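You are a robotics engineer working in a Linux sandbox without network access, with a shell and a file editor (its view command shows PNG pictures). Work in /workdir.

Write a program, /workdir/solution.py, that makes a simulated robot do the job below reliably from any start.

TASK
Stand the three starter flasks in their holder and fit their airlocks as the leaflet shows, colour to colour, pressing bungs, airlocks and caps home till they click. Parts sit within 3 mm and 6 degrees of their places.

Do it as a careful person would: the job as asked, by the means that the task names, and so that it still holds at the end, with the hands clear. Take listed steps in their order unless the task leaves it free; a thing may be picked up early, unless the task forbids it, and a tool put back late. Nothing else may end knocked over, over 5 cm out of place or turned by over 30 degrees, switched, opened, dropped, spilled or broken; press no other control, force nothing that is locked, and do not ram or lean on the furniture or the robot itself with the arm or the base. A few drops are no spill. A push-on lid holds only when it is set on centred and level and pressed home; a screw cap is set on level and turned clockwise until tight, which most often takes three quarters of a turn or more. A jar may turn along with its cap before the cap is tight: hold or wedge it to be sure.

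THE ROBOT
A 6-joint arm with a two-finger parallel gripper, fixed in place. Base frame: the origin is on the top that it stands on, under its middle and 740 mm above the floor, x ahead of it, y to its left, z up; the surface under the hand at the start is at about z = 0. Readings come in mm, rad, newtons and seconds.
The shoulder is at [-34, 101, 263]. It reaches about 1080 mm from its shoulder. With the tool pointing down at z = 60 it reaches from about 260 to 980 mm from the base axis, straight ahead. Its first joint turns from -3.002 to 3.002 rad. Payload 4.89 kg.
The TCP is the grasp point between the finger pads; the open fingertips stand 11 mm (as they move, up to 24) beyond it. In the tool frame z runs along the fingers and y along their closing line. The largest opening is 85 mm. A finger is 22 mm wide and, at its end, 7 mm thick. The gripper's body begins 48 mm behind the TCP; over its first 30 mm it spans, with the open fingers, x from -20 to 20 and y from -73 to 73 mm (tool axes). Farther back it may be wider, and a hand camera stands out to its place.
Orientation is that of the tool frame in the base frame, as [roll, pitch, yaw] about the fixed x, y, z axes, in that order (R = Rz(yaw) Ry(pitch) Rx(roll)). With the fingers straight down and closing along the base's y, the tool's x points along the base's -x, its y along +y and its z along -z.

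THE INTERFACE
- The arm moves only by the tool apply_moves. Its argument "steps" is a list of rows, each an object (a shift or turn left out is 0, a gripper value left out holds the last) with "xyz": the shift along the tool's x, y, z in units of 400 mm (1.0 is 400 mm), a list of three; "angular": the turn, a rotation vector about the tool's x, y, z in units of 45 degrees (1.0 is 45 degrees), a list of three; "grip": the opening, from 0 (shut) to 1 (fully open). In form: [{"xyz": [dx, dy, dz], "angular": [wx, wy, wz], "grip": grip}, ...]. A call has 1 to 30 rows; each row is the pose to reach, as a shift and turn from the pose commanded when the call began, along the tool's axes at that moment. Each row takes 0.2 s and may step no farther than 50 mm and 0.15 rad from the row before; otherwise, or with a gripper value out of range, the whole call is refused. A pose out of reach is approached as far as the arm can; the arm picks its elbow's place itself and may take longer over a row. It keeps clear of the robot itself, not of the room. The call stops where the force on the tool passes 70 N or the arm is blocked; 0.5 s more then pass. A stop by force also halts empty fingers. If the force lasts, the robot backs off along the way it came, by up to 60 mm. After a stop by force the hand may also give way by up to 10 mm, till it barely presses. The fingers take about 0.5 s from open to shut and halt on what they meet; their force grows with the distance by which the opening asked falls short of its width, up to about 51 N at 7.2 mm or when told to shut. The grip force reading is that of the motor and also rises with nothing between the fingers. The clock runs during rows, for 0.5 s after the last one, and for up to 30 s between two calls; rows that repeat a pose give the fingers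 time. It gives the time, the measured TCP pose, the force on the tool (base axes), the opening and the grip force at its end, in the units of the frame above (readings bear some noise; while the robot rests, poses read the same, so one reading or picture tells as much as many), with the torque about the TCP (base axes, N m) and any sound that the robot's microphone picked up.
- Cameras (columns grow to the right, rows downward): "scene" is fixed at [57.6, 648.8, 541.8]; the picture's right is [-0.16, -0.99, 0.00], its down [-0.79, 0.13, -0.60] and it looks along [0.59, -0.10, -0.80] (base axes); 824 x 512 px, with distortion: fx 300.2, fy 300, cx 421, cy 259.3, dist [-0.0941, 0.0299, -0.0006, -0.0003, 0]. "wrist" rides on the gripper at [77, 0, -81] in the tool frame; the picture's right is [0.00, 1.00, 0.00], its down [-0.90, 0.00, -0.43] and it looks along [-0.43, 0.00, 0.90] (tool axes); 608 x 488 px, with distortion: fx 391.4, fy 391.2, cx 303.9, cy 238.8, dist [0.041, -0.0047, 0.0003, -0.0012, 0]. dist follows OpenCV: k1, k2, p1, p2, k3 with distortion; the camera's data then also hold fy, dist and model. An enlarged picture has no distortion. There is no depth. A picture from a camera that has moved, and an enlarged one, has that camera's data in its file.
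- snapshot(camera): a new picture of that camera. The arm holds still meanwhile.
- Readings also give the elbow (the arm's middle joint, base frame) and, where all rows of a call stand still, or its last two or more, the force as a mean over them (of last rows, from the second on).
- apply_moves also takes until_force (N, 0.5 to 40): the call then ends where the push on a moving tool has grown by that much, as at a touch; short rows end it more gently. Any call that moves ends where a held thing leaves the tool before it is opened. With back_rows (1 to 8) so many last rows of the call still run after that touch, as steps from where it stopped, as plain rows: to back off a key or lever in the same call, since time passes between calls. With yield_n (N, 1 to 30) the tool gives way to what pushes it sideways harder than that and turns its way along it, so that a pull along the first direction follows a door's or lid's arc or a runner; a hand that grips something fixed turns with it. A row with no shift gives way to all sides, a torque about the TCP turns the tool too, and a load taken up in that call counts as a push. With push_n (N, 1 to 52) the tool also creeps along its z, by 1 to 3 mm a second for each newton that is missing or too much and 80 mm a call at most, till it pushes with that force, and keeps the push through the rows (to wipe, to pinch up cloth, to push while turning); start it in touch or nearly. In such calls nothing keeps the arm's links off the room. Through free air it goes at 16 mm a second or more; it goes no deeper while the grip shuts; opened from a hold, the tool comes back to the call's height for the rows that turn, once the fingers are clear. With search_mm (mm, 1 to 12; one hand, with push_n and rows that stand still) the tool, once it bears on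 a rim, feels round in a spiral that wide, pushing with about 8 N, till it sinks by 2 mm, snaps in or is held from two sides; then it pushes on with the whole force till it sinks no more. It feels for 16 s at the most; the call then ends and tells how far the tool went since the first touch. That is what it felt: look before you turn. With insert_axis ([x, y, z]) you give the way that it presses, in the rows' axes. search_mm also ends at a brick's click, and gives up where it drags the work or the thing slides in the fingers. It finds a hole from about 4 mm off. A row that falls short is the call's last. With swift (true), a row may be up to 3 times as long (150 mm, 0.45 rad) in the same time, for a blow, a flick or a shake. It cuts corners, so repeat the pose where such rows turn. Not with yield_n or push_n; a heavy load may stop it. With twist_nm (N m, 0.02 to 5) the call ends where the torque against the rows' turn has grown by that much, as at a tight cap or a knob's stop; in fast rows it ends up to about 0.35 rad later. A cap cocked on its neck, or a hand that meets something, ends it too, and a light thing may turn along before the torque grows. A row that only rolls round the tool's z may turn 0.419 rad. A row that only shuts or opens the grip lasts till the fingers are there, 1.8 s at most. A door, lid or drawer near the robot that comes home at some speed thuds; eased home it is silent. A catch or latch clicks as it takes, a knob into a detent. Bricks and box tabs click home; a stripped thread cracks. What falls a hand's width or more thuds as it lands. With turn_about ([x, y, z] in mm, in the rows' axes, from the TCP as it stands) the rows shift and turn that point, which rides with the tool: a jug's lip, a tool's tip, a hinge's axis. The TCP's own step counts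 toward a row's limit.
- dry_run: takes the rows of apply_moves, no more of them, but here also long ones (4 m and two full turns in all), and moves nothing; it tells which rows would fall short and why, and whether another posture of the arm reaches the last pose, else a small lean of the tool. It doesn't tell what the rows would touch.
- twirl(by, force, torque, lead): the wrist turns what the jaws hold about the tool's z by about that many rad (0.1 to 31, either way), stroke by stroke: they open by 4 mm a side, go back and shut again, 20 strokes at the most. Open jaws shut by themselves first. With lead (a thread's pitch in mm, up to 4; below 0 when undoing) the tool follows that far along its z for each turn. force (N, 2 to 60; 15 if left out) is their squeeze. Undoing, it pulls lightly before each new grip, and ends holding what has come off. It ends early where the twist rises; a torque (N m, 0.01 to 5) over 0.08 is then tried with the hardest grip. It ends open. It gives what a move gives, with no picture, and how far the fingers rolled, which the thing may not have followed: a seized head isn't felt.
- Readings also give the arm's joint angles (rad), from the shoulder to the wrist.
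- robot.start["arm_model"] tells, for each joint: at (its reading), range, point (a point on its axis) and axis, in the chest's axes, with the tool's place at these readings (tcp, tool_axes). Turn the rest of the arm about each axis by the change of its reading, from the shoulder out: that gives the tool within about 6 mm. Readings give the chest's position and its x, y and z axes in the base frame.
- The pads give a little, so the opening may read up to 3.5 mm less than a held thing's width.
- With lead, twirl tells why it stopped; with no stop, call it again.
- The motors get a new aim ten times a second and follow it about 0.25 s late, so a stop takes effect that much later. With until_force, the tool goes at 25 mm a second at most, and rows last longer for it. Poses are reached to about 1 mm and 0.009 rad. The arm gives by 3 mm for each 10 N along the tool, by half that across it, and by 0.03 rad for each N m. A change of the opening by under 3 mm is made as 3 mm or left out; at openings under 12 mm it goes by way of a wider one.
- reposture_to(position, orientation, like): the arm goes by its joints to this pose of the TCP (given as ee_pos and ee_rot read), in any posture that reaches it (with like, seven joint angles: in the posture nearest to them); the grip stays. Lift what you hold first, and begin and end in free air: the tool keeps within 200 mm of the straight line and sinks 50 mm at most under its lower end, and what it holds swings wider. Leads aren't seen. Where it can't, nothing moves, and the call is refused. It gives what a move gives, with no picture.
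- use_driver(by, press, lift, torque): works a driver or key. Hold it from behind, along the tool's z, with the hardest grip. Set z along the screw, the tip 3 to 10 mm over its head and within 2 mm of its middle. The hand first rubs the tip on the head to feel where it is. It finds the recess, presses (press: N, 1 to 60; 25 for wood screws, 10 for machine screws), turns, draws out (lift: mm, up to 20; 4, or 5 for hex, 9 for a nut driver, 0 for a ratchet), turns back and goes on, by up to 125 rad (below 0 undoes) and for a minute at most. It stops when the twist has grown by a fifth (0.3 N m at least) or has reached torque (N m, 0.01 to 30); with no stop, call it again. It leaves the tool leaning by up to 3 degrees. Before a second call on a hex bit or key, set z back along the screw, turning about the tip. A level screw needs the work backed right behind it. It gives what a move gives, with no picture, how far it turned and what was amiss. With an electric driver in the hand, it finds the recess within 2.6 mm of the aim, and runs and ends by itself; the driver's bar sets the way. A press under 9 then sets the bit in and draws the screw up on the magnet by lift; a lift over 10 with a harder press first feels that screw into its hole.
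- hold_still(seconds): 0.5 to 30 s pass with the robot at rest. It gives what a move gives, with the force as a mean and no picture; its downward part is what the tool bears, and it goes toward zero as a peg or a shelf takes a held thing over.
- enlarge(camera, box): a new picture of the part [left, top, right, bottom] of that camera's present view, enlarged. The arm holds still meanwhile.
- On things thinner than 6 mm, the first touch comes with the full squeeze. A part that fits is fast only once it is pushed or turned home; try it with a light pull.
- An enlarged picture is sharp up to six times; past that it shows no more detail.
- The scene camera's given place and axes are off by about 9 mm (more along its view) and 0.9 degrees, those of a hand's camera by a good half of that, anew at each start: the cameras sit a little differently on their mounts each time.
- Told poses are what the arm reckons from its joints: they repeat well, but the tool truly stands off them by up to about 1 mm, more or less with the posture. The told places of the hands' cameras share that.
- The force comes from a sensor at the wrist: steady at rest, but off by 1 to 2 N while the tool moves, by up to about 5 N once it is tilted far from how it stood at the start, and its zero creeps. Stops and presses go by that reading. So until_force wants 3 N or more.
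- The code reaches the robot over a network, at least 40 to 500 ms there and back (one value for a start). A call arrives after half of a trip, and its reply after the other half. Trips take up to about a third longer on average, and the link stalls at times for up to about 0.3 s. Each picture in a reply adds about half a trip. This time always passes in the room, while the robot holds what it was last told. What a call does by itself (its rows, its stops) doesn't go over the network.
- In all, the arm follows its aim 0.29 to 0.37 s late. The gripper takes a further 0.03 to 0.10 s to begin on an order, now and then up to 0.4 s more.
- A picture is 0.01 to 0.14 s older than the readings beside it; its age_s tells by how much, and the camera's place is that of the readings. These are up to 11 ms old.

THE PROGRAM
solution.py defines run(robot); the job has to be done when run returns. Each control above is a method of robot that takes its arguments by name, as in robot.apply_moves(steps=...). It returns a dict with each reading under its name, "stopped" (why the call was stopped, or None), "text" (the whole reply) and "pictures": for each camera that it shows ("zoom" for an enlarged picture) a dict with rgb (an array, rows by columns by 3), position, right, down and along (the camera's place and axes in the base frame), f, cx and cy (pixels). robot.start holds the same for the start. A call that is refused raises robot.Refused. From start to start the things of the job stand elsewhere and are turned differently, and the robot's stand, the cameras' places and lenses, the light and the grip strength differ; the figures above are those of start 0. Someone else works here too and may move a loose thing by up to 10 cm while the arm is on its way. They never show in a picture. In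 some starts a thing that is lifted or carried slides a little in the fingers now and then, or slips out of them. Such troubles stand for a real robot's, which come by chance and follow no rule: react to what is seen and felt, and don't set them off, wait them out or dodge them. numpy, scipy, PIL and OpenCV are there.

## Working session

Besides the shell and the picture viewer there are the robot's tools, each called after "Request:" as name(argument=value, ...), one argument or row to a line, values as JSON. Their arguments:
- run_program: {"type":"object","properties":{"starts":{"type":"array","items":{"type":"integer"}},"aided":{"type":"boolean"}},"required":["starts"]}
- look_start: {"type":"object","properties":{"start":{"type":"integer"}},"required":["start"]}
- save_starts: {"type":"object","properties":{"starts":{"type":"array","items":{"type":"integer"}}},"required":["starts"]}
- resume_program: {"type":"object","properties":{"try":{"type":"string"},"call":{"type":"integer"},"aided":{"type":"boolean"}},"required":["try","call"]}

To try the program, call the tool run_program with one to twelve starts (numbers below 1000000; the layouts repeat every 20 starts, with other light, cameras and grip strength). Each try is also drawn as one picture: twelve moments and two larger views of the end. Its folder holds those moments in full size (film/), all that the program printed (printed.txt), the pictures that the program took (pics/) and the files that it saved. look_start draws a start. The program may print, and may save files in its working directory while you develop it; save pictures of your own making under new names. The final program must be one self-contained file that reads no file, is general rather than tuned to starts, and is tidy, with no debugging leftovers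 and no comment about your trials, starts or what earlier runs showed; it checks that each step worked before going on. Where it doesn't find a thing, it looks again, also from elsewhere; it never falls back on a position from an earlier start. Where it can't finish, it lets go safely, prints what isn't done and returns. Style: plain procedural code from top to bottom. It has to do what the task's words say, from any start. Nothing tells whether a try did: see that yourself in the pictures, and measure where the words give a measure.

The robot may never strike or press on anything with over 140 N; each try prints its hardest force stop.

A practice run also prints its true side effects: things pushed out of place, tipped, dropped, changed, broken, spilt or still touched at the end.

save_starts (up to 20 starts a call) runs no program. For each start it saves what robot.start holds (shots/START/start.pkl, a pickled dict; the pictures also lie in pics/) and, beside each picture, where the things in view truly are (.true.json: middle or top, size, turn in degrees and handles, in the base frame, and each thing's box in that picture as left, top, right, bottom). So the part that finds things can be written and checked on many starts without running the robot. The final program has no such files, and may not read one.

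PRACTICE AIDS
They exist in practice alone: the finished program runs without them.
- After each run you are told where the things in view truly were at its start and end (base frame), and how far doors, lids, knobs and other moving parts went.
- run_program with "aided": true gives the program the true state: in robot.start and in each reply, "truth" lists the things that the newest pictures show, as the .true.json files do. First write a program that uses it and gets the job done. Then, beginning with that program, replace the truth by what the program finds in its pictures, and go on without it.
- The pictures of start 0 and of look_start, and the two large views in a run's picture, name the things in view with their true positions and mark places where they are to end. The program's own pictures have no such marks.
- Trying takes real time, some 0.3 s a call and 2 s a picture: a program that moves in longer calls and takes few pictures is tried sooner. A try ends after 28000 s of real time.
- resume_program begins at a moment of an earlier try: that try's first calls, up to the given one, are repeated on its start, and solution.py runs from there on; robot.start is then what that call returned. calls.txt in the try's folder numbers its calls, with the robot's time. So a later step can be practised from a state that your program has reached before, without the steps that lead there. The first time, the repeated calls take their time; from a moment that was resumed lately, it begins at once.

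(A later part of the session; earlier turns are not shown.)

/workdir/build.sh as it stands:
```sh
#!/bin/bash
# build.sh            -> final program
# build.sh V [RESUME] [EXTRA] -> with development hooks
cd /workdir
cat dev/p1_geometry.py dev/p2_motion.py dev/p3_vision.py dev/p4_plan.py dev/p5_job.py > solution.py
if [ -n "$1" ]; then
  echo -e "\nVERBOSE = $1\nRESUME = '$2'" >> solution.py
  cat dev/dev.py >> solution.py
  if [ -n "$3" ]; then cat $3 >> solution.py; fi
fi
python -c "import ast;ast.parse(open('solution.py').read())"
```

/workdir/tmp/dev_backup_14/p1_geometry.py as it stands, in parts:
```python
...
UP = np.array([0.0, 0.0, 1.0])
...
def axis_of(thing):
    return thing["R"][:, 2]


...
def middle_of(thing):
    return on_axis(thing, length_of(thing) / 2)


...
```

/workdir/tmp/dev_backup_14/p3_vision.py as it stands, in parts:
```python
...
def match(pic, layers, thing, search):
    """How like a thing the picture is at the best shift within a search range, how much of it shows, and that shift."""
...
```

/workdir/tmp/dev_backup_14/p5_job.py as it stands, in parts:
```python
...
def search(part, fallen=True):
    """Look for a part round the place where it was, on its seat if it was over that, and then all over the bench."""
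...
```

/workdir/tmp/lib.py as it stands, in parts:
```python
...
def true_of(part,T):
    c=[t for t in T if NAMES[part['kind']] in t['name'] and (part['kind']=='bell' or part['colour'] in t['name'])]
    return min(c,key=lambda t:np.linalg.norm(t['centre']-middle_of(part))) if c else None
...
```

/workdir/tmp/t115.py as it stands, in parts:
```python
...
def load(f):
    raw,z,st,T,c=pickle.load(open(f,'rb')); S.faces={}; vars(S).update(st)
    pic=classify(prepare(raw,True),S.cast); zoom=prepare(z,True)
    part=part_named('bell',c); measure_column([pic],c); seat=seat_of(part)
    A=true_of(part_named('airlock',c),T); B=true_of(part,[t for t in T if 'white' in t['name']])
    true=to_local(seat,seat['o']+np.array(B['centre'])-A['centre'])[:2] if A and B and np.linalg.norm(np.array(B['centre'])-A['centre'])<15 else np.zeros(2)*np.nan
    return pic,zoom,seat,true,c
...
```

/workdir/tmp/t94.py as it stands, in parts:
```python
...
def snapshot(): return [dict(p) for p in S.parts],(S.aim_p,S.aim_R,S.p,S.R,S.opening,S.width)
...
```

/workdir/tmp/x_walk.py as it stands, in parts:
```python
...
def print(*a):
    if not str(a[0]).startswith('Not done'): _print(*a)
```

View /workdir/runs/122_start2057/film.png

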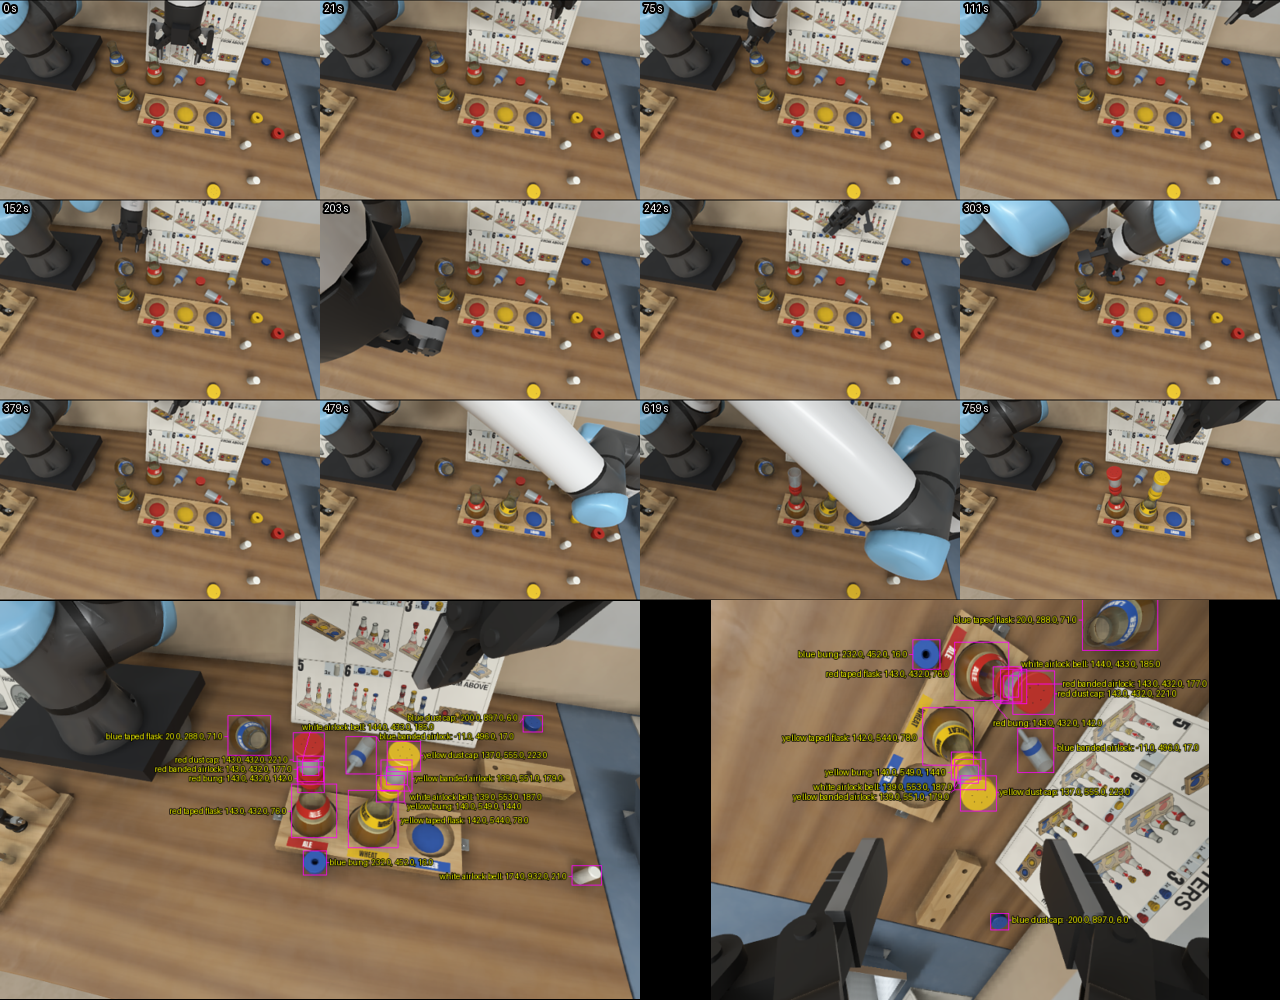

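```bash
cd /workdir; cat > tmp/lp.py <<'E'
import json,glob,numpy as np,sys
np.set_printoptions(precision=0,suppress=True)
run,a,b=sys.argv[1],int(sys.argv[2]),int(sys.argv[3])
for f in sorted(glob.glob(f'/workdir/runs/{run}/pics/*.json')):
    n=f.split('/')[-1]
    if a<=int(n[:3])<=b:
        d=json.load(open(f)); print(n[:-5],np.array(d.get('position')),np.round(d.get('along') or d.get('looks_along'),2).tolist())
E
cat > tmp/mp.py <<'E'
import cv2,numpy as np,sys
run=sys.argv[1]; ns=sys.argv[2:]
ims=[cv2.resize(cv2.imread(f'/workdir/runs/{run}/pics/{int(n):03d}_wrist.png'),(456,366)) for n in ns]
while len(ims)%3: ims.append(ims[0]*0)
cv2.imwrite('/workdir/tmp/a.png',np.vstack([np.hstack(ims[i:i+3]) for i in range(0,len(ims),3)]))
E
python tmp/lp.py 122_start2057 20 130
```

```text
020_wrist [254. 821. 479.] [0.04, -0.04, -1.0]
023_wrist [235. 716. 282.] [-0.26, -0.57, -0.78]
025_wrist [ 44. 715. 282.] [0.32, -0.55, -0.77]
028_wrist [-29. 240. 306.] [-0.02, -0.07, -1.0]
038_wrist [ 51. 281. 388.] [-0.21, -0.02, -0.98]
040_wrist [-154.  301.  310.] [0.4, -0.11, -0.91]
043_wrist [-143.  250.  159.] [0.67, 0.05, -0.74]
045_wrist [-17. 280. 399.] [0.07, 0.1, -0.99]
048_wrist [131. 350. 311.] [-0.4, -0.11, -0.91]
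050_wrist [-112.  494.  365.] [0.37, -0.43, -0.82]
053_wrist [ 15. 689. 466.] [0.08, -0.29, -0.95]
055_wrist [-49. 814. 479.] [0.05, 0.01, -1.0]
057_wrist [244. 826. 478.] [0.11, -0.05, -0.99]
060_wrist [284. 689. 466.] [0.05, -0.32, -0.95]
062_wrist [275. 572. 398.] [0.05, -0.62, -0.78]
065_wrist [272. 496. 280.] [-0.67, -0.49, -0.56]
068_wrist [ 26. 304. 398.] [0.05, -0.01, -1.0]
070_wrist [202. 280. 281.] [-0.52, 0.09, -0.85]
073_wrist [-158.  261.  165.] [0.62, 0.02, -0.78]
075_wrist [-33. 295. 399.] [0.06, 0.07, -1.0]
077_wrist [ 87. 445. 282.] [-0.36, -0.43, -0.83]
080_wrist [239. 281. 365.] [-0.59, 0.1, -0.8]
082_wrist [-148.  263.  164.] [0.66, -0.07, -0.74]
085_wrist [-25. 290. 399.] [0.06, 0.07, -1.0]
087_wrist [ 94. 441. 282.] [-0.36, -0.43, -0.83]
089_wrist [246. 276. 364.] [-0.59, 0.1, -0.8]
092_wrist [-148.  264.  164.] [0.66, -0.07, -0.74]
094_wrist [-25. 291. 399.] [0.06, 0.06, -1.0]
096_wrist [ 94. 442. 282.] [-0.36, -0.43, -0.83]
098_wrist [245. 276. 365.] [-0.59, 0.09, -0.8]
101_wrist [444. 401. 438.] [-0.44, -0.19, -0.88]
103_wrist [318. 573. 479.] [-0.16, -0.05, -0.99]
105_wrist [ 15. 606. 480.] [-0.05, -0.15, -0.99]
107_wrist [-66. 571. 399.] [-0.06, -0.62, -0.78]
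109_wrist [-66. 809. 479.] [-0.05, -0.02, -1.0]
112_wrist [243. 825. 479.] [-0.03, -0.01, -1.0]
114_wrist [ -1. 304. 400.] [-0.05, 0.02, -1.0]
117_wrist [164. 371. 282.] [-0.56, -0.21, -0.8]
119_wrist [-124.  489.  365.] [0.26, -0.57, -0.78]
122_wrist [-66. 614. 226.] [-0.07, -0.85, -0.53]
124_wrist [ 14. 690. 467.] [-0.09, -0.29, -0.95]
126_wrist [-49. 814. 479.] [-0.09, -0.02, -1.0]
128_wrist [257. 813. 479.] [-0.05, 0.02, -1.0]
130_wrist [300. 601. 479.] [-0.12, -0.0, -0.99]
```

```bash
cd /workdir; python tmp/mp.py 122_start2057 28 38 40 43 45 48; sed -n 20,40p runs/122_start2057/calls.txt | tr '\n' ';'
```

```text
20 34.8 s snapshot;21 69.4 s apply_moves;22 69.7 s snapshot;23 71.2 s apply_moves;24 73.4 s apply_moves;25 75.2 s apply_moves;26 76.7 s apply_moves;27 78.0 s apply_moves;28 79.5 s apply_moves;29 83.7 s apply_moves;30 83.9 s snapshot;31 86.5 s apply_moves;32 86.7 s snapshot;33 96.3 s apply_moves;34 96.5 s snapshot;35 99.2 s apply_moves;36 99.5 s snapshot;37 101.8 s apply_moves;38 102.0 s snapshot;39 106.9 s apply_moves;40 107.1 s snapshot;
```

View /workdir/tmp/a.png

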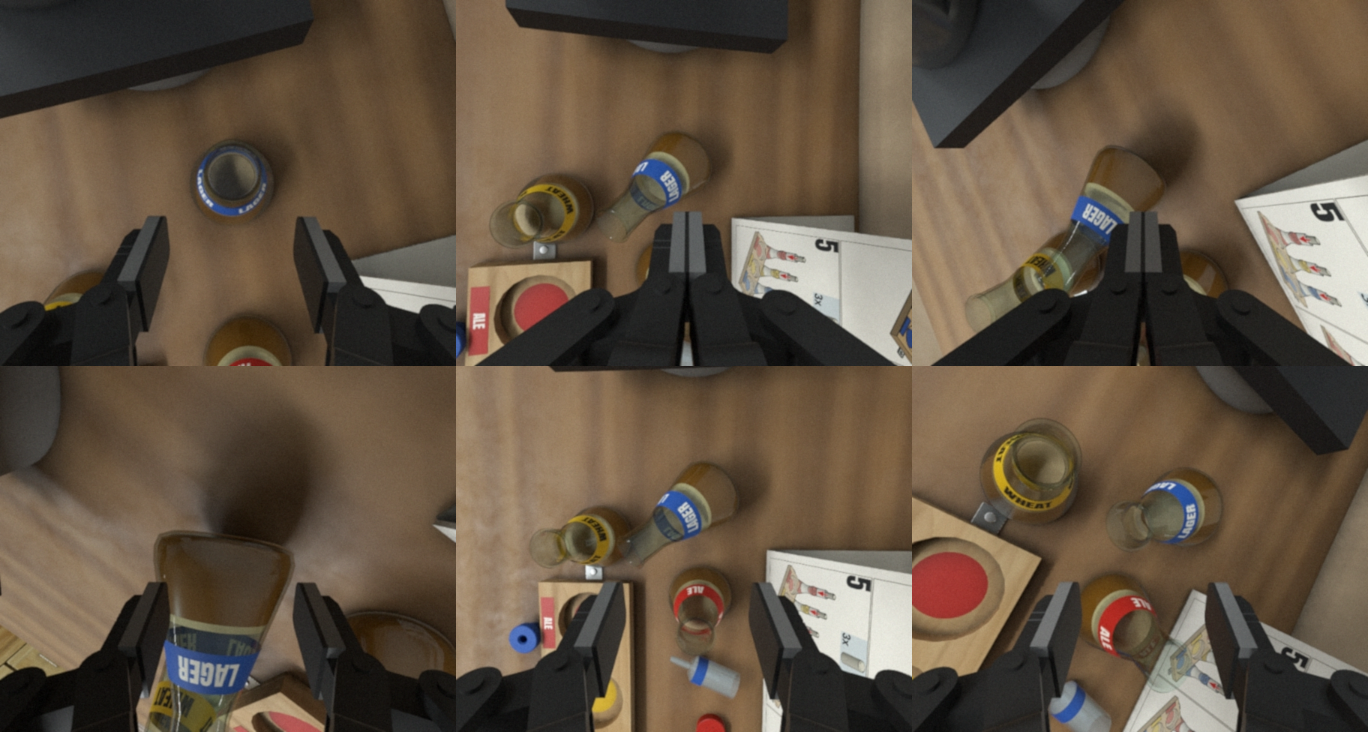

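```bash
cd /workdir; python tmp/lp.py 122_start2060 25 150 | cut -c1-60 | paste - - 
```

```text
025_wrist [289. 658. 282.] [-0.36, -0.51, -0.78]	028_wrist [209. 548. 205.] [-0.0, 0.26, -0.97]
035_wrist [332. 533. 178.] [0.13, 0.14, -0.98]	041_wrist [338. 550. 200.] [0.13, 0.13, -0.98]
044_wrist [284. 210. 285.] [0.4, 0.16, -0.9]	052_wrist [164. 528. 266.] [0.16, 0.4, -0.9]
066_wrist [175. 525. 290.] [0.1, 0.42, -0.9]	069_wrist [ -6. 370. 229.] [0.32, -0.76, -0.56]
078_wrist [-12. 475. 365.] [0.43, -0.25, -0.87]	081_wrist [198. 513. 311.] [-0.19, -0.45, -0.87]
085_wrist [227. 533. 169.] [-0.59, 0.05, -0.81]	087_wrist [107. 537. 399.] [-0.16, -0.05, -0.99]
089_wrist [-40. 606. 310.] [0.3, -0.29, -0.91]	092_wrist [223. 503. 168.] [-0.58, 0.15, -0.8]
094_wrist [213. 493. 168.] [-0.56, 0.2, -0.8]	096_wrist [207. 508. 164.] [-0.6, 0.18, -0.78]
102_wrist [ 82. 550. 398.] [-0.11, -0.13, -0.99]	104_wrist [223. 439. 282.] [-0.57, 0.26, -0.78]
107_wrist [215. 511. 168.] [-0.58, 0.12, -0.8]	109_wrist [204. 520. 168.] [-0.59, 0.08, -0.8]
117_wrist [ 86. 534. 398.] [-0.15, -0.05, -0.99]	119_wrist [224. 439. 282.] [-0.55, 0.32, -0.77]
122_wrist [214. 507. 168.] [-0.58, 0.14, -0.81]	124_wrist [204. 518. 168.] [-0.58, 0.09, -0.81]
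132_wrist [ 86. 534. 399.] [-0.15, -0.06, -0.99]	134_wrist [224. 438. 282.] [-0.55, 0.31, -0.77]
136_wrist [213. 503. 168.] [-0.57, 0.15, -0.81]	138_wrist [203. 516. 168.] [-0.58, 0.1, -0.81]
146_wrist [ 86. 534. 399.] [-0.15, -0.06, -0.99]	149_wrist [223. 438. 282.] [-0.55, 0.31, -0.78]
```

View /workdir/runs/122_start2060/film.png

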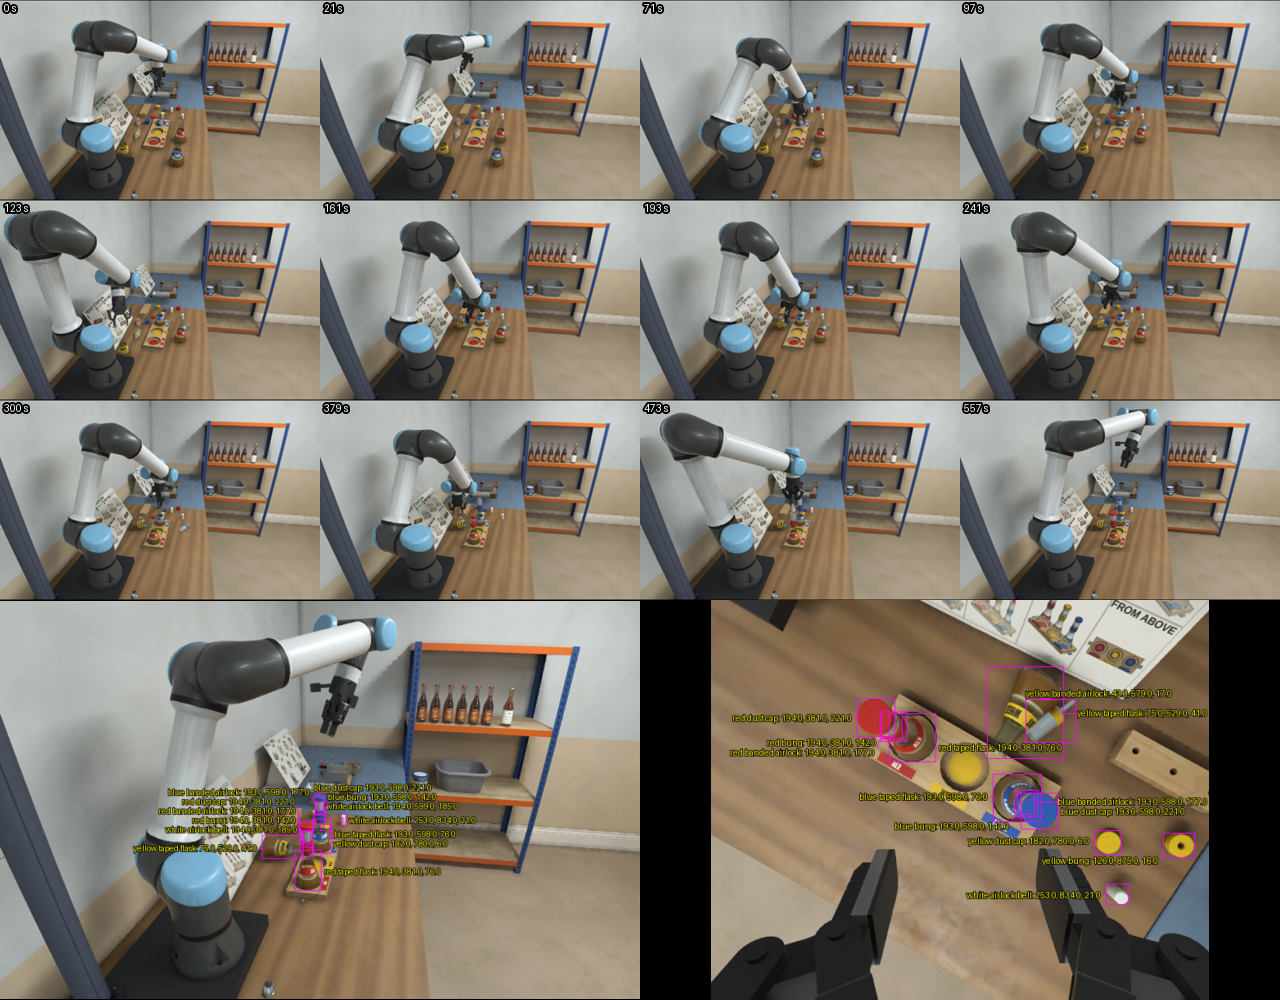

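```bash
cd /workdir; grep -n "^def " dev/p3_vision.py; sed -n '/^def at_rest/,/^def find_edges/p' dev/p3_vision.py | head -60; sed -n '/^def resting_poses/,$p' dev/p3_vision.py | head -5
```

```text
12:def prepare(raw, on_hand):
26:def chroma(pic):
31:def measure_cast(pics):
39:def classify(pic, cast):
54:def take_picture():
61:def camera(pic):
68:def pixels(pic, seen):
73:def project(pic, points):
78:def at_height(pic, pixel, z):
85:def sample(image, points, outside=0):
90:def corners(low, high):
94:def faces_of(thing):
114:def fill(image, outline, value):
118:def hull_order(points):
122:def hand_mask(pic):
140:def outlines(pic, things):
158:def draw(pic, things):
170:def find_edges(pic, drawing, things, reach):
206:def finger_edges(pic, reach):
222:def locate_edges(pic, maps, sign, pale, points, normal, reach):
247:def freedom(things, pivot, frame, shifts, turns):
253:def adjust(pics, groups, reaches=(10, 5, 3, 2), calibrate=False):
302:def find_circles(pic, pose, circles, contrast):
315:def top_view(pics, images, grid):
325:def best_match(view, grid, pattern, radius, yaws):
340:def share(region):
344:def holder_pattern(x, y):
354:def grid_of(low, high, z, cell):
359:def find_holder(pics, low=(-500, -1100), high=(1150, 1100), cell=6.0):
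367:def stand_pattern(x, y):
373:def leaflet_pattern(x, y):
380:def find_fixtures(pics):
396:def on_table(thing, shift=12):
400:def at_rest(thing):
413:def backdrop(pic, thing):
429:def match(pic, layers, thing, search):
456:def hole_mismatch(pic, thing):
465:def tell_ends(pic, part):
479:def likeness(pics, thing, backdrops=None):
488:def colour_shown(pic, part):
496:def resting_poses(kind, place, fallen):
509:def find_part(pics, thing, near=None, fallen=False):
550:def weigh(fit, amount):
554:def level_out(pics, thing):
def at_rest(thing):
    """The ways in which a loose part may stand off its present pose."""
    axis = axis_of(thing)
    if abs(axis[2]) > 0.95 and (thing["kind"] == "airlock" or thing["kind"] == "flask" and thing["o"][2] > 3):
        return freedom([thing], middle_of(thing), np.eye(3), (12, 12, 3), (0.08, 0.08, 0))
    if abs(axis[2]) > 0.95:
        return on_table(thing)
    along = unit(axis * (1, 1, 0))
    tipped = thing["kind"] == "airlock" and not thing.get("flat")
    return freedom([thing], middle_of(thing), np.stack([along, np.cross(UP, along), UP], 1),
                   (12, 12, 6 * tipped), (0, 0.25 * tipped, 0.25))


def backdrop(pic, thing):
    """For each look: where a picture speaks for or against a thing, where else it shows the look, and what is open."""
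    numbers, faces, looks = draw(pic, [other for other in known_things() if other is not thing])
    covering = np.array([False] + [face[0]["kind"] in CONES for face in faces] + [True])[numbers]
    layers = {}
    for look in {look for _, look in faces_of(thing) if look < BARE}:
        taken = cv2.dilate((covering | (looks[numbers] == look) | (looks[numbers] == GLASS)).astype(np.uint8),
                           np.ones((3, 3))) > 0
        shown = pic["maps"][..., look]
        lettering = cv2.dilate(pic["maps"][..., GREY], np.ones((2, 2))) if thing["kind"] == "flask" else 0
        against = np.where(covering, 0, np.maximum(1 - shown - lettering, 0))
        against = against * (0.55 if thing["kind"] == "bell" else 1)  # its shaded side takes on the table's colour
        layers[look] = np.dstack([np.where(taken, 0, shown), against]).astype(np.float32)
    return layers


def match(pic, layers, thing, search):
    """How like a thing the picture is at the best shift within a search range, how much of it shows, and that shift."""
    faces = outlines(pic, [thing])
    if not faces:
        return 0, 0, np.zeros(2)
    every = np.vstack([face[2] for face in faces])
    low, high = np.floor(every.min(0)) - 10, np.ceil(every.max(0)) + 10
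    if max(high - low) > 700:
        return 0, 0, np.zeros(2)
    expected = np.full((high - low).astype(int)[::-1], BARE, np.uint8)
    for _, look, outline, _ in faces:
        fill(expected, outline - low, look)
    move = np.array([[1, 0, search - low[0]], [0, 1, search - low[1]]], float)
    fits, amounts = [], []
    for look, layer in layers.items():
        region = (expected == look).astype(np.uint8)
        rim = (cv2.dilate(region, np.ones((9, 9))) > cv2.dilate(region, np.ones((3, 3)))) & (expected != GLASS)
        patch = cv2.warpAffine(layer, move, tuple((high - low).astype(int) + 2 * search), flags=cv2.INTER_NEAREST)
        pro, contra, stray = (cv2.matchTemplate(patch[..., i], share(part).astype(np.float32), cv2.TM_CCORR)
                              for i, part in ((0, region), (1, region), (0, rim)))
        amounts.append(pro + contra)
        fits.append((pro - contra) / np.maximum(pro + contra, 0.4) - stray)
    fit = np.mean(fits, 0)
    at = np.unravel_index(fit.argmax(), fit.shape)
    return fit[at], np.mean(amounts, 0)[at], np.array(at[::-1]) - search


def hole_mismatch(pic, thing):
    """1 where a bung's top shows no hole or a cap's top shows one, else 0."""
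    top = length_of(thing)
    if thing["kind"] not in ("bung", "cap") or angle_between(camera(pic)[0] - thing["o"], axis_of(thing)) > 0.9:
def resting_poses(kind, place, fallen):
    """The ways in which a part may rest near a place: (its axis, the height of its lower end's middle)."""
    grounds = [0, POCKET_FLOOR + 2, HOLDER_TOP] if distance_to(S.holder, place * (1, 1, 0)) < 25 else [0]
    lying = [(lying_axis(kind, level(yaw)), LYING[kind][1]) for yaw in np.arange(24) * np.pi / 12]
    if kind == "airlock":
```

```bash
cd /workdir; sed -n '247,300p;479,560p' dev/p3_vision.py
```

```text
def freedom(things, pivot, frame, shifts, turns):
    """Things that move as one: by about these shifts along a frame's axes, and these turns about them at a pivot."""
    return {"things": things, "pivot": np.array(pivot, float), "frame": frame,
            "spread": np.r_[np.broadcast_to(shifts, 3), np.broadcast_to(turns, 3)] + 1e-6}


def adjust(pics, groups, reaches=(10, 5, 3, 2), calibrate=False):
    """Move the groups, and the camera on its mount if asked, till their edges fit; gives each one's fitting points.

    The fingers' edges help with the camera only once it is nearly right, since they are so close to it."""
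    spread = np.concatenate([group["spread"] for group in groups] + [calibrate * MOUNT_DOUBT + 1e-6])
    moved = np.r_[np.zeros(6 * len(groups)), calibrate * S.mount]
    others = [thing for thing in known_things() if not any(thing is t for g in groups for t in g["things"])]
    fitting = np.zeros(len(groups), int)
    for reach in reaches:
        rows, offsets, weights, owners = [], [], [], []
        for pic in pics:
            place, axes = camera(pic)
            drawing = draw(pic, others + [thing for group in groups for thing in group["things"]])
            edges = [find_edges(pic, drawing, group["things"], reach) for group in groups]
            if calibrate and reach < 7:
                edges.append(finger_edges(pic, 2 * reach))
            for i, (points, normal, offset) in enumerate(edges):
                seen = (points - place) @ axes.T
                normal = normal * pic["f"] / seen[:, 2:]
                slope = np.c_[normal, -np.sum(normal * seen[:, :2], 1) / seen[:, 2]]
                row = np.zeros((len(points), len(spread)))
                if i < len(groups):
                    lever, frame = points - groups[i]["pivot"], groups[i]["frame"]
                    row[:, 6 * i:6 * i + 6] = np.c_[slope @ axes @ frame, np.cross(lever, slope @ axes) @ frame]
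                row[:, -6:] = -np.c_[slope, np.cross(seen, slope)]
                rows.append(row * spread)
                offsets.append(offset)
                weights.append(np.full(len(points), 4 / (1 + len(points) / 40)))
                owners.append(np.full(len(points), i))
        rows, offsets, weights, owners = (np.concatenate(column) for column in (rows, offsets, weights, owners))
        misfit = 0 * offsets
        for tolerance in np.geomspace(reach, max(0.7, reach / 5), 6):
            weighted = rows.T * weights / (1 + (misfit / tolerance) ** 2) ** 2
            step = np.linalg.solve(weighted @ rows + np.eye(len(spread)), weighted @ offsets - moved / spread)
            misfit = offsets - rows @ step
        step *= spread
        moved += step
        for i, group in enumerate(groups):
            shift, twist = group["frame"] @ step[6 * i:6 * i + 3], turn(group["frame"] @ step[6 * i + 3:6 * i + 6])
            for thing in group["things"]:
                thing["o"] = group["pivot"] + shift + twist @ (thing["o"] - group["pivot"])
                thing["R"] = twist @ thing["R"]
            group["pivot"] = group["pivot"] + shift
            fitting[i] = np.sum(abs(misfit[owners == i]) < 1.2)
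        if calibrate:
            S.mount = moved[-6:].copy()
    return fitting

def likeness(pics, thing, backdrops=None):
    """How like a thing at its pose the pictures are, from -1 to 1, and how many full views of it they amount to."""
    total, amount = 0, 0
    for pic, layers in zip(pics, backdrops or [backdrop(pic, thing) for pic in pics]):
        fit, shown, _ = match(pic, layers, thing, 2)
        total, amount = total + shown * (fit - 0.5 * hole_mismatch(pic, thing)), amount + shown
    return total / max(amount, 0.3), amount


def colour_shown(pic, part):
    """How much of what should be in sight of a part shows its colours, from 0 to 1; 1 if next to nothing is in sight."""
    numbers, faces, looks = draw(pic, known_things())
    own = np.array([False] + [face[0] is part and face[1] < BARE for face in faces] + [False])[numbers]
    own = cv2.erode(own.astype(np.uint8), np.ones((3, 3))) > 0
    return pic["maps"][own, looks[numbers[own]]].mean() if own.sum() > 150 else 1.0


def resting_poses(kind, place, fallen):
    """The ways in which a part may rest near a place: (its axis, the height of its lower end's middle)."""
    grounds = [0, POCKET_FLOOR + 2, HOLDER_TOP] if distance_to(S.holder, place * (1, 1, 0)) < 25 else [0]
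    lying = [(lying_axis(kind, level(yaw)), LYING[kind][1]) for yaw in np.arange(24) * np.pi / 12]
    if kind == "airlock":
        poses = lying + [(-UP, 94)] * fallen
        if any(thing["kind"] == "stand" and distance_to(thing, place) < 25 for thing in S.fixtures):
            poses.append((UP, 8))
    else:
        poses = [(UP, 0)] + (lying + [(-UP, 32)] * (kind == "bung")) * fallen
    return [(axis, z + ground) for axis, z in poses for ground in (grounds if fallen or kind in ("flask", "airlock") else [0])]


def find_part(pics, thing, near=None, fallen=False):
    """Look for a part in the pictures, everywhere or near a place; True if it was found, and then it has its pose."""
    kind = thing["kind"]
    mark = {"flask": 69, "bung": 24, "airlock": 42, "bell": 24, "cap": 8}[kind]  # the height of its coloured middle
    look = GREY if kind == "bell" else LOOKS.index(thing["colour"])
    backdrops = [backdrop(pic, thing) for pic in pics]
    guesses = []
    for pic, layers in zip(pics, backdrops):
        blobs = cv2.morphologyEx((layers[look][..., 0] > 0.5).astype(np.uint8), cv2.MORPH_OPEN, np.ones((2, 2)))
        _, _, stats, centres = cv2.connectedComponentsWithStats(cv2.dilate(blobs, np.ones((3, 3))))
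        for (_, _, width, height, area), centre in zip(stats[1:], centres[1:]):
            place = at_height(pic, centre, mark if kind == "flask" else 20)
            scale = pic["f"][0] / np.linalg.norm(place - camera(pic)[0])
            if not 120 < area / scale ** 2 < 15000 or not is_on_bench(place, fallen):
                continue
            if near is not None and np.linalg.norm((place - near)[:2]) > 190:
                continue
            found = []
            for axis, z in resting_poses(kind, place, fallen):
                guess = dict(thing, R=align(UP, axis), flat=False)
                guess["o"] = at_height(pic, centre, z + mark * axis[2]) - mark * axis
                search = int(max(width, height) / 2 + (20 if kind == "flask" else 4) * scale)
                fit, _, shift = match(pic, layers, guess, min(search, 90))
                guess["o"] = at_height(pic, centre + shift, z + mark * axis[2]) - mark * axis
                found.append((fit - 0.5 * hole_mismatch(pic, guess), guess))
            guesses += [(fit, guess) for fit, guess in sorted(found, key=lambda g: -g[0])[:3]
                        if fit > 0.05 and is_on_bench(middle_of(guess), fallen)]
    guesses = [guess for _, guess in sorted(guesses, key=lambda g: -g[0])[:24]]
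    guesses.sort(key=lambda guess: -weigh(*likeness(pics, guess, backdrops)))
    best, before = (0.25, None), dict(thing)
    for guess in guesses[:3]:
        thing.update(guess)
        adjust(pics, [at_rest(thing)], (8, 4, 2))
        best = max(best, (weigh(*likeness(pics, thing, backdrops)), dict(thing)), key=lambda b: b[0])
    thing.update(best[1] or before)
    if best[1] is not None:
        thing["state"] = "loose"
        level_out(pics, thing)
    return best[1] is not None


def weigh(fit, amount):
    return fit * amount / (amount + 0.3)


def level_out(pics, thing):
    """An airlock that all but lies flat on the table does lie flat."""
    if thing["kind"] == "airlock" and abs(axis_of(thing)[2]) < 0.1 and on_axis(thing, 64)[2] < 19.5:
        middle, axis = on_axis(thing, 64), unit(axis_of(thing) * (1, 1, 0))
        thing.update(o=np.r_[middle[:2], 17] - 64 * axis, R=align(UP, axis), flat=True)
        adjust(pics, [at_rest(thing)], (3, 2))
```

```bash
cd /workdir; python tmp/lp.py 122_start2063 195 300 | cut -c1-60 | paste - - 
```

```text
198_wrist [358. 574. 269.] [-0.9, 0.12, -0.42]	201_wrist [ 32. 542. 190.] [-0.22, 0.25, -0.94]
208_wrist [292. 458. 202.] [-0.92, 0.38, 0.12]	224_wrist [354. 432. 179.] [-0.92, 0.39, 0.1]
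226_wrist [-169.  793.  193.] [-0.0, 0.31, -0.95]	233_wrist [299. 425. 281.] [-0.91, -0.38, -0.18]
235_wrist [301. 426. 291.] [-0.91, -0.38, -0.18]	
```

```bash
cd /workdir; python tmp/mp.py 122_start2063 226 233 235; sed -n 203,260p runs/122_start2063/calls.txt | sed 's/apply_moves/m/' | tr '\n' ';'; python tmp/lp.py 122_start2063 300 400 | head -3; ls runs/122_start2063/film
```

```text
203 397.5 s m;204 398.6 s m;205 399.6 s m;206 400.8 s m;207 401.9 s m;208 403.1 s m;209 404.1 s m;210 405.2 s m;211 406.3 s m;212 407.4 s m;213 408.7 s m;214 410.6 s m;215 415.4 s m;216 418.4 s m;217 419.5 s m;218 420.6 s m;219 421.7 s m;220 422.8 s m;221 423.9 s m;222 425.0 s m;223 426.1 s m;224 427.2 s m;225 428.5 s m;226 430.5 s m;227 432.3 s m;228 435.3 s m;229 436.4 s m;230 437.5 s m;231 438.6 s m;232 439.7 s m;233 440.8 s m;234 441.9 s m;235 443.0 s m;236 444.1 s m;237 445.3 s m;238 447.2 s m;239 449.1 s m;240 452.0 s m;241 453.1 s m;242 454.2 s m;243 455.3 s m;244 456.4 s m;245 457.6 s m;246 458.6 s m;247 459.7 s m;248 460.9 s m;249 462.2 s m;250 464.1 s m;251 465.9 s m;252 468.8 s m;253 469.9 s m;254 471.1 s m;255 472.1 s m;256 473.3 s m;257 474.4 s m;258 475.5 s m;259 476.6 s m;260 477.8 s m;378_wrist [322. 633. 208.] [0.11, 0.41, -0.9]
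384_wrist [185. 520. 377.] [0.05, 0.43, -0.9]
00_0s.png
01_20s.png
02_77s.png
03_116s.png
04_149s.png
05_187s.png
06_232s.png
07_289s.png
08_358s.png
09_494s.png
10_611s.png
11_722s.png
```

View /workdir/tmp/a.png

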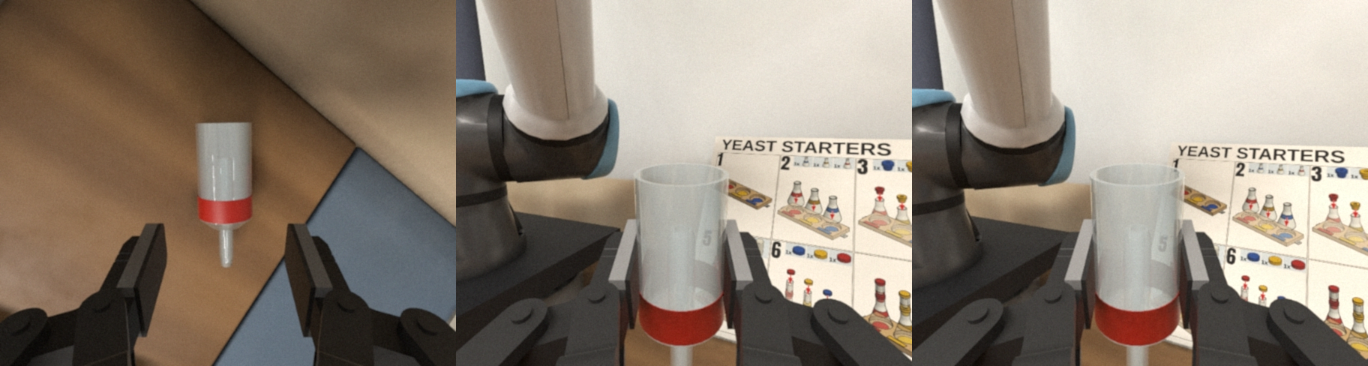

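```bash
cd /workdir; sed -n 180,204p runs/122_start2063/calls.txt | sed 's/apply_moves/m/' | tr '\n' ';'; echo; sed -n 48,75p runs/122_start2060/calls.txt | sed 's/apply_moves/m/' | tr '\n' ';'
cat > tmp/truth_only.py <<'E'
def run(robot):
    r = robot.snapshot(camera="wrist")
    print(r["ee_pos"], r["ee_rot"], r["grip_width"], r["wrist_force"])
    seen = {}
    for t in r["truth"] + robot.snapshot(camera="scene")["truth"]:
        seen[t["name"], tuple(t["centre"])] = t
    for t in seen.values():
        if "flask" in t["name"] or "banded" in t["name"] or "red bung" in t["name"]:
            print(t["name"], t["centre"], t["tilt"], t["yaw"], t["foot_top_z"])
E
cp tmp/truth_only.py solution.py
```

```text
180 352.9 s m;181 354.5 s m;182 357.2 s m;183 358.3 s m;184 359.4 s m;185 360.5 s m;186 361.6 s m;187 362.7 s m;188 363.8 s m;189 365.1 s m;190 367.0 s m;191 367.2 s snapshot;192 376.7 s m;193 376.9 s snapshot;194 378.6 s m;195 381.0 s m;196 382.9 s m;197 384.4 s m;198 391.7 s m;199 392.0 s snapshot;200 393.5 s m;201 393.7 s snapshot;202 395.2 s m;203 397.5 s m;204 398.6 s m;
48 112.4 s m;49 113.3 s m;50 114.4 s m;51 116.1 s m;52 116.2 s snapshot;53 122.5 s m;54 122.6 s snapshot;55 123.9 s m;56 126.1 s m;57 127.8 s m;58 129.2 s m;59 130.8 s m;60 132.1 s m;61 134.3 s m;62 134.4 s snapshot;63 136.9 s m;64 137.0 s snapshot;65 148.0 s m;66 150.5 s m;67 150.6 s snapshot;68 152.6 s m;69 152.7 s snapshot;70 154.7 s m;71 154.8 s snapshot;72 161.0 s m;73 161.1 s snapshot;74 163.6 s m;75 163.7 s snapshot;
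```

Request:
resume_program(
  try="122_start2063",
  call=202,
  aided=true,
)

```text
start 2063: the program crashed; ended at 396 s after 1 calls; force stops 0; side effects: st lock red is still touched; picture: runs/123_start2063/film.png
truly, at the start (base frame, mm): red taped flask middle [322.0, 475.0, 70.0], turned -90.0 degrees; white airlock bell middle [324.0, 753.0, 21.0], turned 43.0 degrees; yellow taped flask middle [42.0, 406.0, 70.0], turned 128.0 degrees; white airlock bell middle [95.0, 698.0, 21.0], turned 109.0 degrees; blue taped flask middle [75.0, 220.0, 70.0], turned -52.0 degrees; white airlock bell middle [342.0, 707.0, 21.0], turned -31.0 degrees; red bung middle [134.0, 807.0, 16.0], turned -111.0 degrees; red banded airlock middle [-160.0, 856.0, 17.0], turned 125.0 degrees; red dust cap middle [84.0, 532.0, 6.0], turned 19.0 degrees; yellow bung middle [237.0, 810.0, 16.0], turned 20.0 degrees; yellow banded airlock middle [-12.0, 569.0, 17.0], turned 172.0 degrees; yellow dust cap middle [368.0, 625.0, 6.0], turned 26.0 degrees; blue bung middle [149.0, 720.0, 16.0], turned -104.0 degrees; blue banded airlock middle [193.0, 609.0, 25.0], turned -94.0 degrees; blue dust cap middle [110.0, 879.0, 6.0], turned 166.0 degrees
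truly, at the end (base frame, mm): red taped flask middle [193.0, 382.0, 76.0], turned -85.0 degrees; white airlock bell middle [324.0, 753.0, 21.0], turned 43.0 degrees; yellow taped flask middle [192.0, 494.0, 78.0], turned 127.0 degrees; white airlock bell middle [95.0, 698.0, 21.0], turned 109.0 degrees; blue taped flask middle [193.0, 597.0, 76.0], turned -150.0 degrees; white airlock bell middle [342.0, 707.0, 21.0], turned -31.0 degrees; red bung middle [193.0, 382.0, 142.0], turned -135.0 degrees; red banded airlock middle [202.0, 385.0, 220.0], turned 38.0 degrees; red dust cap middle [84.0, 532.0, 6.0], turned 19.0 degrees; yellow bung middle [189.0, 498.0, 144.0], turned 17.0 degrees; yellow banded airlock middle [188.0, 501.0, 179.0], turned -38.0 degrees; yellow dust cap middle [368.0, 625.0, 6.0], turned 26.0 degrees; blue bung middle [193.0, 597.0, 142.0], turned -111.0 degrees; blue banded airlock middle [193.0, 597.0, 177.0], turned 16.0 degrees; blue dust cap middle [110.0, 879.0, 6.0], turned 166.0 degrees; airlock leaflet middle [-141.0, 490.0, 133.0], turned 90.0 degrees
Traceback (most recent call last):
  File "solution.py", line 3, in run
    print(r["ee_pos"], r["ee_rot"], r["grip_width"], r["wrist_force"])
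          ~^^^^^^^^^^
KeyError: 'ee_pos'
```

Request:
resume_program(
  try="122_start2057",
  call=30,
  aided=true,
)

```text
start 2057: the program crashed; ended at 85 s after 1 calls; force stops 0; side effects: none; picture: runs/124_start2057/film.png
truly, at the start (base frame, mm): red taped flask middle [-6.0, 394.0, 70.0], turned 9.0 degrees; white airlock bell middle [337.0, 773.0, 21.0], turned -2.0 degrees; yellow taped flask middle [129.0, 314.0, 70.0], turned 72.0 degrees; white airlock bell middle [174.0, 932.0, 21.0], turned -174.0 degrees; blue taped flask middle [-34.0, 225.0, 70.0], turned 94.0 degrees; white airlock bell middle [229.0, 754.0, 21.0], turned 131.0 degrees; red bung middle [169.0, 875.0, 16.0], turned 176.0 degrees; red banded airlock middle [58.0, 655.0, 17.0], turned 155.0 degrees; red dust cap middle [-22.0, 587.0, 6.0], turned -170.0 degrees; yellow bung middle [121.0, 803.0, 16.0], turned -29.0 degrees; yellow banded airlock middle [-41.0, 717.0, 17.0], turned 71.0 degrees; yellow dust cap middle [385.0, 655.0, 6.0], turned 56.0 degrees; blue bung middle [232.0, 452.0, 16.0], turned -45.0 degrees; blue banded airlock middle [-11.0, 496.0, 17.0], turned -22.0 degrees; blue dust cap middle [-200.0, 897.0, 6.0], turned 19.0 degrees; airlock leaflet middle [-191.0, 540.0, 133.0], turned 90.0 degrees
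truly, at the end (base frame, mm): red taped flask middle [-6.0, 394.0, 70.0], turned 9.0 degrees; white airlock bell middle [337.0, 773.0, 21.0], turned -2.0 degrees; yellow taped flask middle [129.0, 314.0, 70.0], turned 72.0 degrees; white airlock bell middle [174.0, 932.0, 21.0], turned -174.0 degrees; blue taped flask middle [20.0, 288.0, 71.0], turned 52.0 degrees; white airlock bell middle [229.0, 754.0, 21.0], turned 131.0 degrees; red bung middle [169.0, 875.0, 16.0], turned 176.0 degrees; red banded airlock middle [58.0, 655.0, 17.0], turned 155.0 degrees; red dust cap middle [-22.0, 587.0, 6.0], turned -170.0 degrees; yellow bung middle [121.0, 803.0, 16.0], turned -29.0 degrees; yellow banded airlock middle [-41.0, 717.0, 17.0], turned 71.0 degrees; yellow dust cap middle [385.0, 655.0, 6.0], turned 56.0 degrees; blue bung middle [232.0, 452.0, 16.0], turned -45.0 degrees; blue banded airlock middle [-11.0, 496.0, 17.0], turned -22.0 degrees; blue dust cap middle [-200.0, 897.0, 6.0], turned 19.0 degrees; airlock leaflet middle [-191.0, 540.0, 133.0], turned 90.0 degrees
Traceback (most recent call last):
  File "solution.py", line 3, in run
    print(r["ee_pos"], r["ee_rot"], r["grip_width"], r["wrist_force"])
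          ~^^^^^^^^^^
KeyError: 'ee_pos'
```

Request:
resume_program(
  try="122_start2060",
  call=62,
  aided=true,
)

```text
start 2060: the program crashed; ended at 135 s after 1 calls; force stops 0; side effects: none; picture: runs/125_start2060/film.png
truly, at the start (base frame, mm): red taped flask middle [358.0, 443.0, 70.0], turned -66.0 degrees; white airlock bell middle [355.0, 734.0, 21.0], turned -94.0 degrees; yellow taped flask middle [48.0, 234.0, 70.0], turned -85.0 degrees; white airlock bell middle [190.0, 725.0, 21.0], turned 113.0 degrees; blue taped flask middle [355.0, 239.0, 70.0], turned -109.0 degrees; white airlock bell middle [253.0, 834.0, 21.0], turned 175.0 degrees; red bung middle [307.0, 884.0, 16.0], turned -151.0 degrees; red banded airlock middle [29.0, 585.0, 17.0], turned -156.0 degrees; red dust cap middle [117.0, 710.0, 6.0], turned 88.0 degrees; yellow bung middle [126.0, 875.0, 16.0], turned -176.0 degrees; yellow banded airlock middle [68.0, 433.0, 17.0], turned -171.0 degrees; yellow dust cap middle [182.0, 780.0, 6.0], turned -75.0 degrees; blue bung middle [91.0, 615.0, 16.0], turned -131.0 degrees; blue banded airlock middle [197.0, 611.0, 25.0], turned -57.0 degrees; blue dust cap middle [193.0, 851.0, 6.0], turned 75.0 degrees; airlock stand middle [28.0, 795.0, 18.0], turned 90.0 degrees
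truly, at the end (base frame, mm): red taped flask middle [358.0, 443.0, 70.0], turned -66.0 degrees; white airlock bell middle [355.0, 734.0, 21.0], turned -94.0 degrees; yellow taped flask middle [76.0, 534.0, 41.0], turned -91.0 degrees; white airlock bell middle [190.0, 725.0, 21.0], turned 113.0 degrees; blue taped flask middle [193.0, 598.0, 76.0], turned -57.0 degrees; white airlock bell middle [253.0, 834.0, 21.0], turned 175.0 degrees; red bung middle [307.0, 884.0, 16.0], turned -151.0 degrees; red banded airlock middle [52.0, 624.0, 17.0], turned 40.0 degrees; red dust cap middle [117.0, 710.0, 6.0], turned 88.0 degrees; yellow bung middle [126.0, 875.0, 16.0], turned -176.0 degrees; yellow banded airlock middle [46.0, 579.0, 17.0], turned 72.0 degrees; yellow dust cap middle [182.0, 780.0, 6.0], turned -75.0 degrees; blue bung middle [91.0, 615.0, 16.0], turned -132.0 degrees; blue banded airlock middle [383.0, 584.0, 17.0], turned -32.0 degrees; blue dust cap middle [193.0, 851.0, 6.0], turned 75.0 degrees; airlock leaflet middle [-128.0, 454.0, 133.0], turned 93.0 degrees
Traceback (most recent call last):
  File "solution.py", line 3, in run
    print(r["ee_pos"], r["ee_rot"], r["grip_width"], r["wrist_force"])
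          ~^^^^^^^^^^
KeyError: 'ee_pos'
```

```bash
cd /workdir; ./build.sh; cat > tmp/t210.py <<'E'
exec(open('/workdir/tmp/lib.py').read())
import glob,re
np.set_printoptions(precision=1,suppress=True)
rows=[];n=0
for ft in sorted(glob.glob('runs/*/full.txt')):
    run=ft.split('/')[1]
    if int(run[:3])<60: continue
    txt=open(ft).read().split('\n'); last=None
    for l in txt:
        if l.startswith('=='): last=None
        m=re.match(r'  load (\d+):',l)
        if not m: continue
        f=f'runs/{run}/log/p{int(m.group(1)):04d}.pkl'
        if not os.path.exists(f): continue
        raw,st,T=pickle.load(open(f,'rb'))
        h=st['held']
        if h is None or not T: continue
        t=true_of(h,T)
        if t is None: continue
        n+=1
        d=np.array(t['centre'])-middle_of(h)
        tilt=np.degrees(np.arccos(np.clip(axis_of(h)[2],-1,1)))
        e=re.search(r'err \[([^\]]*)\]',l)
        e=np.array(e.group(1).split(),float) if e else None
        rows.append((run,int(m.group(1)),h['kind'],d,d@st['R'],UP@st['R'],t['tilt']-tilt,e,last is None,st['grasp'].get('tries')))
        last=1
pickle.dump(rows,open('tmp/loads.pkl','wb'))
print(n)
for r in rows:
    if np.linalg.norm(r[3])>4.5 and r[8] and r[9]==1: print(r[0],r[1],r[2],'tool',r[4],'up',r[5],'dz %.1f'%r[3][2],'tilt %.0f'%r[6],'left %.1f'%np.linalg.norm(r[7]))
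E
python tmp/t210.py | cut -c1-140 | tail -70
```

```text
3210
062_start95 80 flask tool [2.4 0.5 4.8] up [-0. -0. -1.] dz -4.8 tilt 1 left 2.2
062_start95 167 airlock tool [1.5 0.7 6.9] up [ 1. -0. -0.] dz 1.5 tilt 2 left 3.0
068_start140 98 bung tool [-0.5 -0.1 -5.1] up [-0. -0. -1.] dz 5.1 tilt -0 left 1.8
073_start1000 28 airlock tool [ 0.8  0.2 10.3] up [ 0.3  0.  -1. ] dz -9.7 tilt -34 left 0.3
074_start1024 313 cap tool [ 5.2 -0.2 -0.8] up [-0.2  0.  -1. ] dz -0.3 tilt 0 left 0.5
074_start1029 29 flask tool [ 1.7 -0.7  4.6] up [ 0.3  0.  -1. ] dz -4.1 tilt 1 left 2.6
086_start1043 41 flask tool [-1.7 -0.3  5.5] up [ 0.5 -0.  -0.9] dz -5.6 tilt 1 left 5.0
088_start1059 28 airlock tool [-29.   -5.8  29.9] up [ 0.  0. -1.] dz -30.0 tilt -40 left 41.7
089_start1065 48 flask tool [ 2.7 -1.1  4. ] up [ 0.2 -0.  -1. ] dz -3.4 tilt -3 left 1.4
089_start1066 303 cap tool [ 0.3 -0.1 -4.7] up [ 0.5  0.1 -0.9] dz 4.3 tilt 0 left 0.7
089_start1069 307 cap tool [ 4.9 -0.9 -0.3] up [-0.  0. -1.] dz 0.2 tilt 0 left 3.3
099_start1075 249 bell tool [-3.9 -0.5  2.3] up [-0.5 -0.  -0.9] dz -0.2 tilt 1 left 1.9
099_start1080 81 flask tool [ 0.1 -0.4  6.3] up [ 0. -0. -1.] dz -6.3 tilt 1 left 2.1
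105_start1109 303 cap tool [ 4.6 -0.1 -0.4] up [-0. -0. -1.] dz 0.4 tilt 0 left 2.6
107_start1139 93 flask tool [1.7 0.3 7.1] up [-0.3 -0.  -1. ] dz -7.3 tilt -0 left 1.5
107_start1141 305 cap tool [ 4.5  0.4 -0.9] up [ 0. -0. -1.] dz 0.9 tilt -0 left 3.4
107_start1143 41 flask tool [-2.7  0.6  5.5] up [ 0.5 -0.  -0.9] dz -6.1 tilt 2 left 6.4
107_start1147 60 flask tool [-11.3   0.7  -3.1] up [-0.7  0.  -0.7] dz 10.2 tilt 22 left 0.8
113_start119 66 flask tool [-0.7 -0.5  5.8] up [ 0.5 -0.  -0.9] dz -5.4 tilt 3 left 6.3
113_start3005 169 airlock tool [0.1 0.1 9.6] up [ 1.  -0.1  0.2] dz 2.0 tilt 1 left 2.9
113_start52 175 airlock tool [ 3.  -0.   3.6] up [ 0.9 -0.1  0.5] dz 4.4 tilt -0 left 3.8
113_start70 45 flask tool [0.7 0.2 6.5] up [ 0.2 -0.  -1. ] dz -6.3 tilt -3 left 5.5
115_start1172 42 flask tool [-2.8  0.6 -9.9] up [-0.9 -0.  -0.5] dz 7.4 tilt 8 left 1.7
120_start2041 28 flask tool [-3.7 -0.2  4.5] up [-0.9  0.  -0.5] dz 0.9 tilt -0 left 2.1
```

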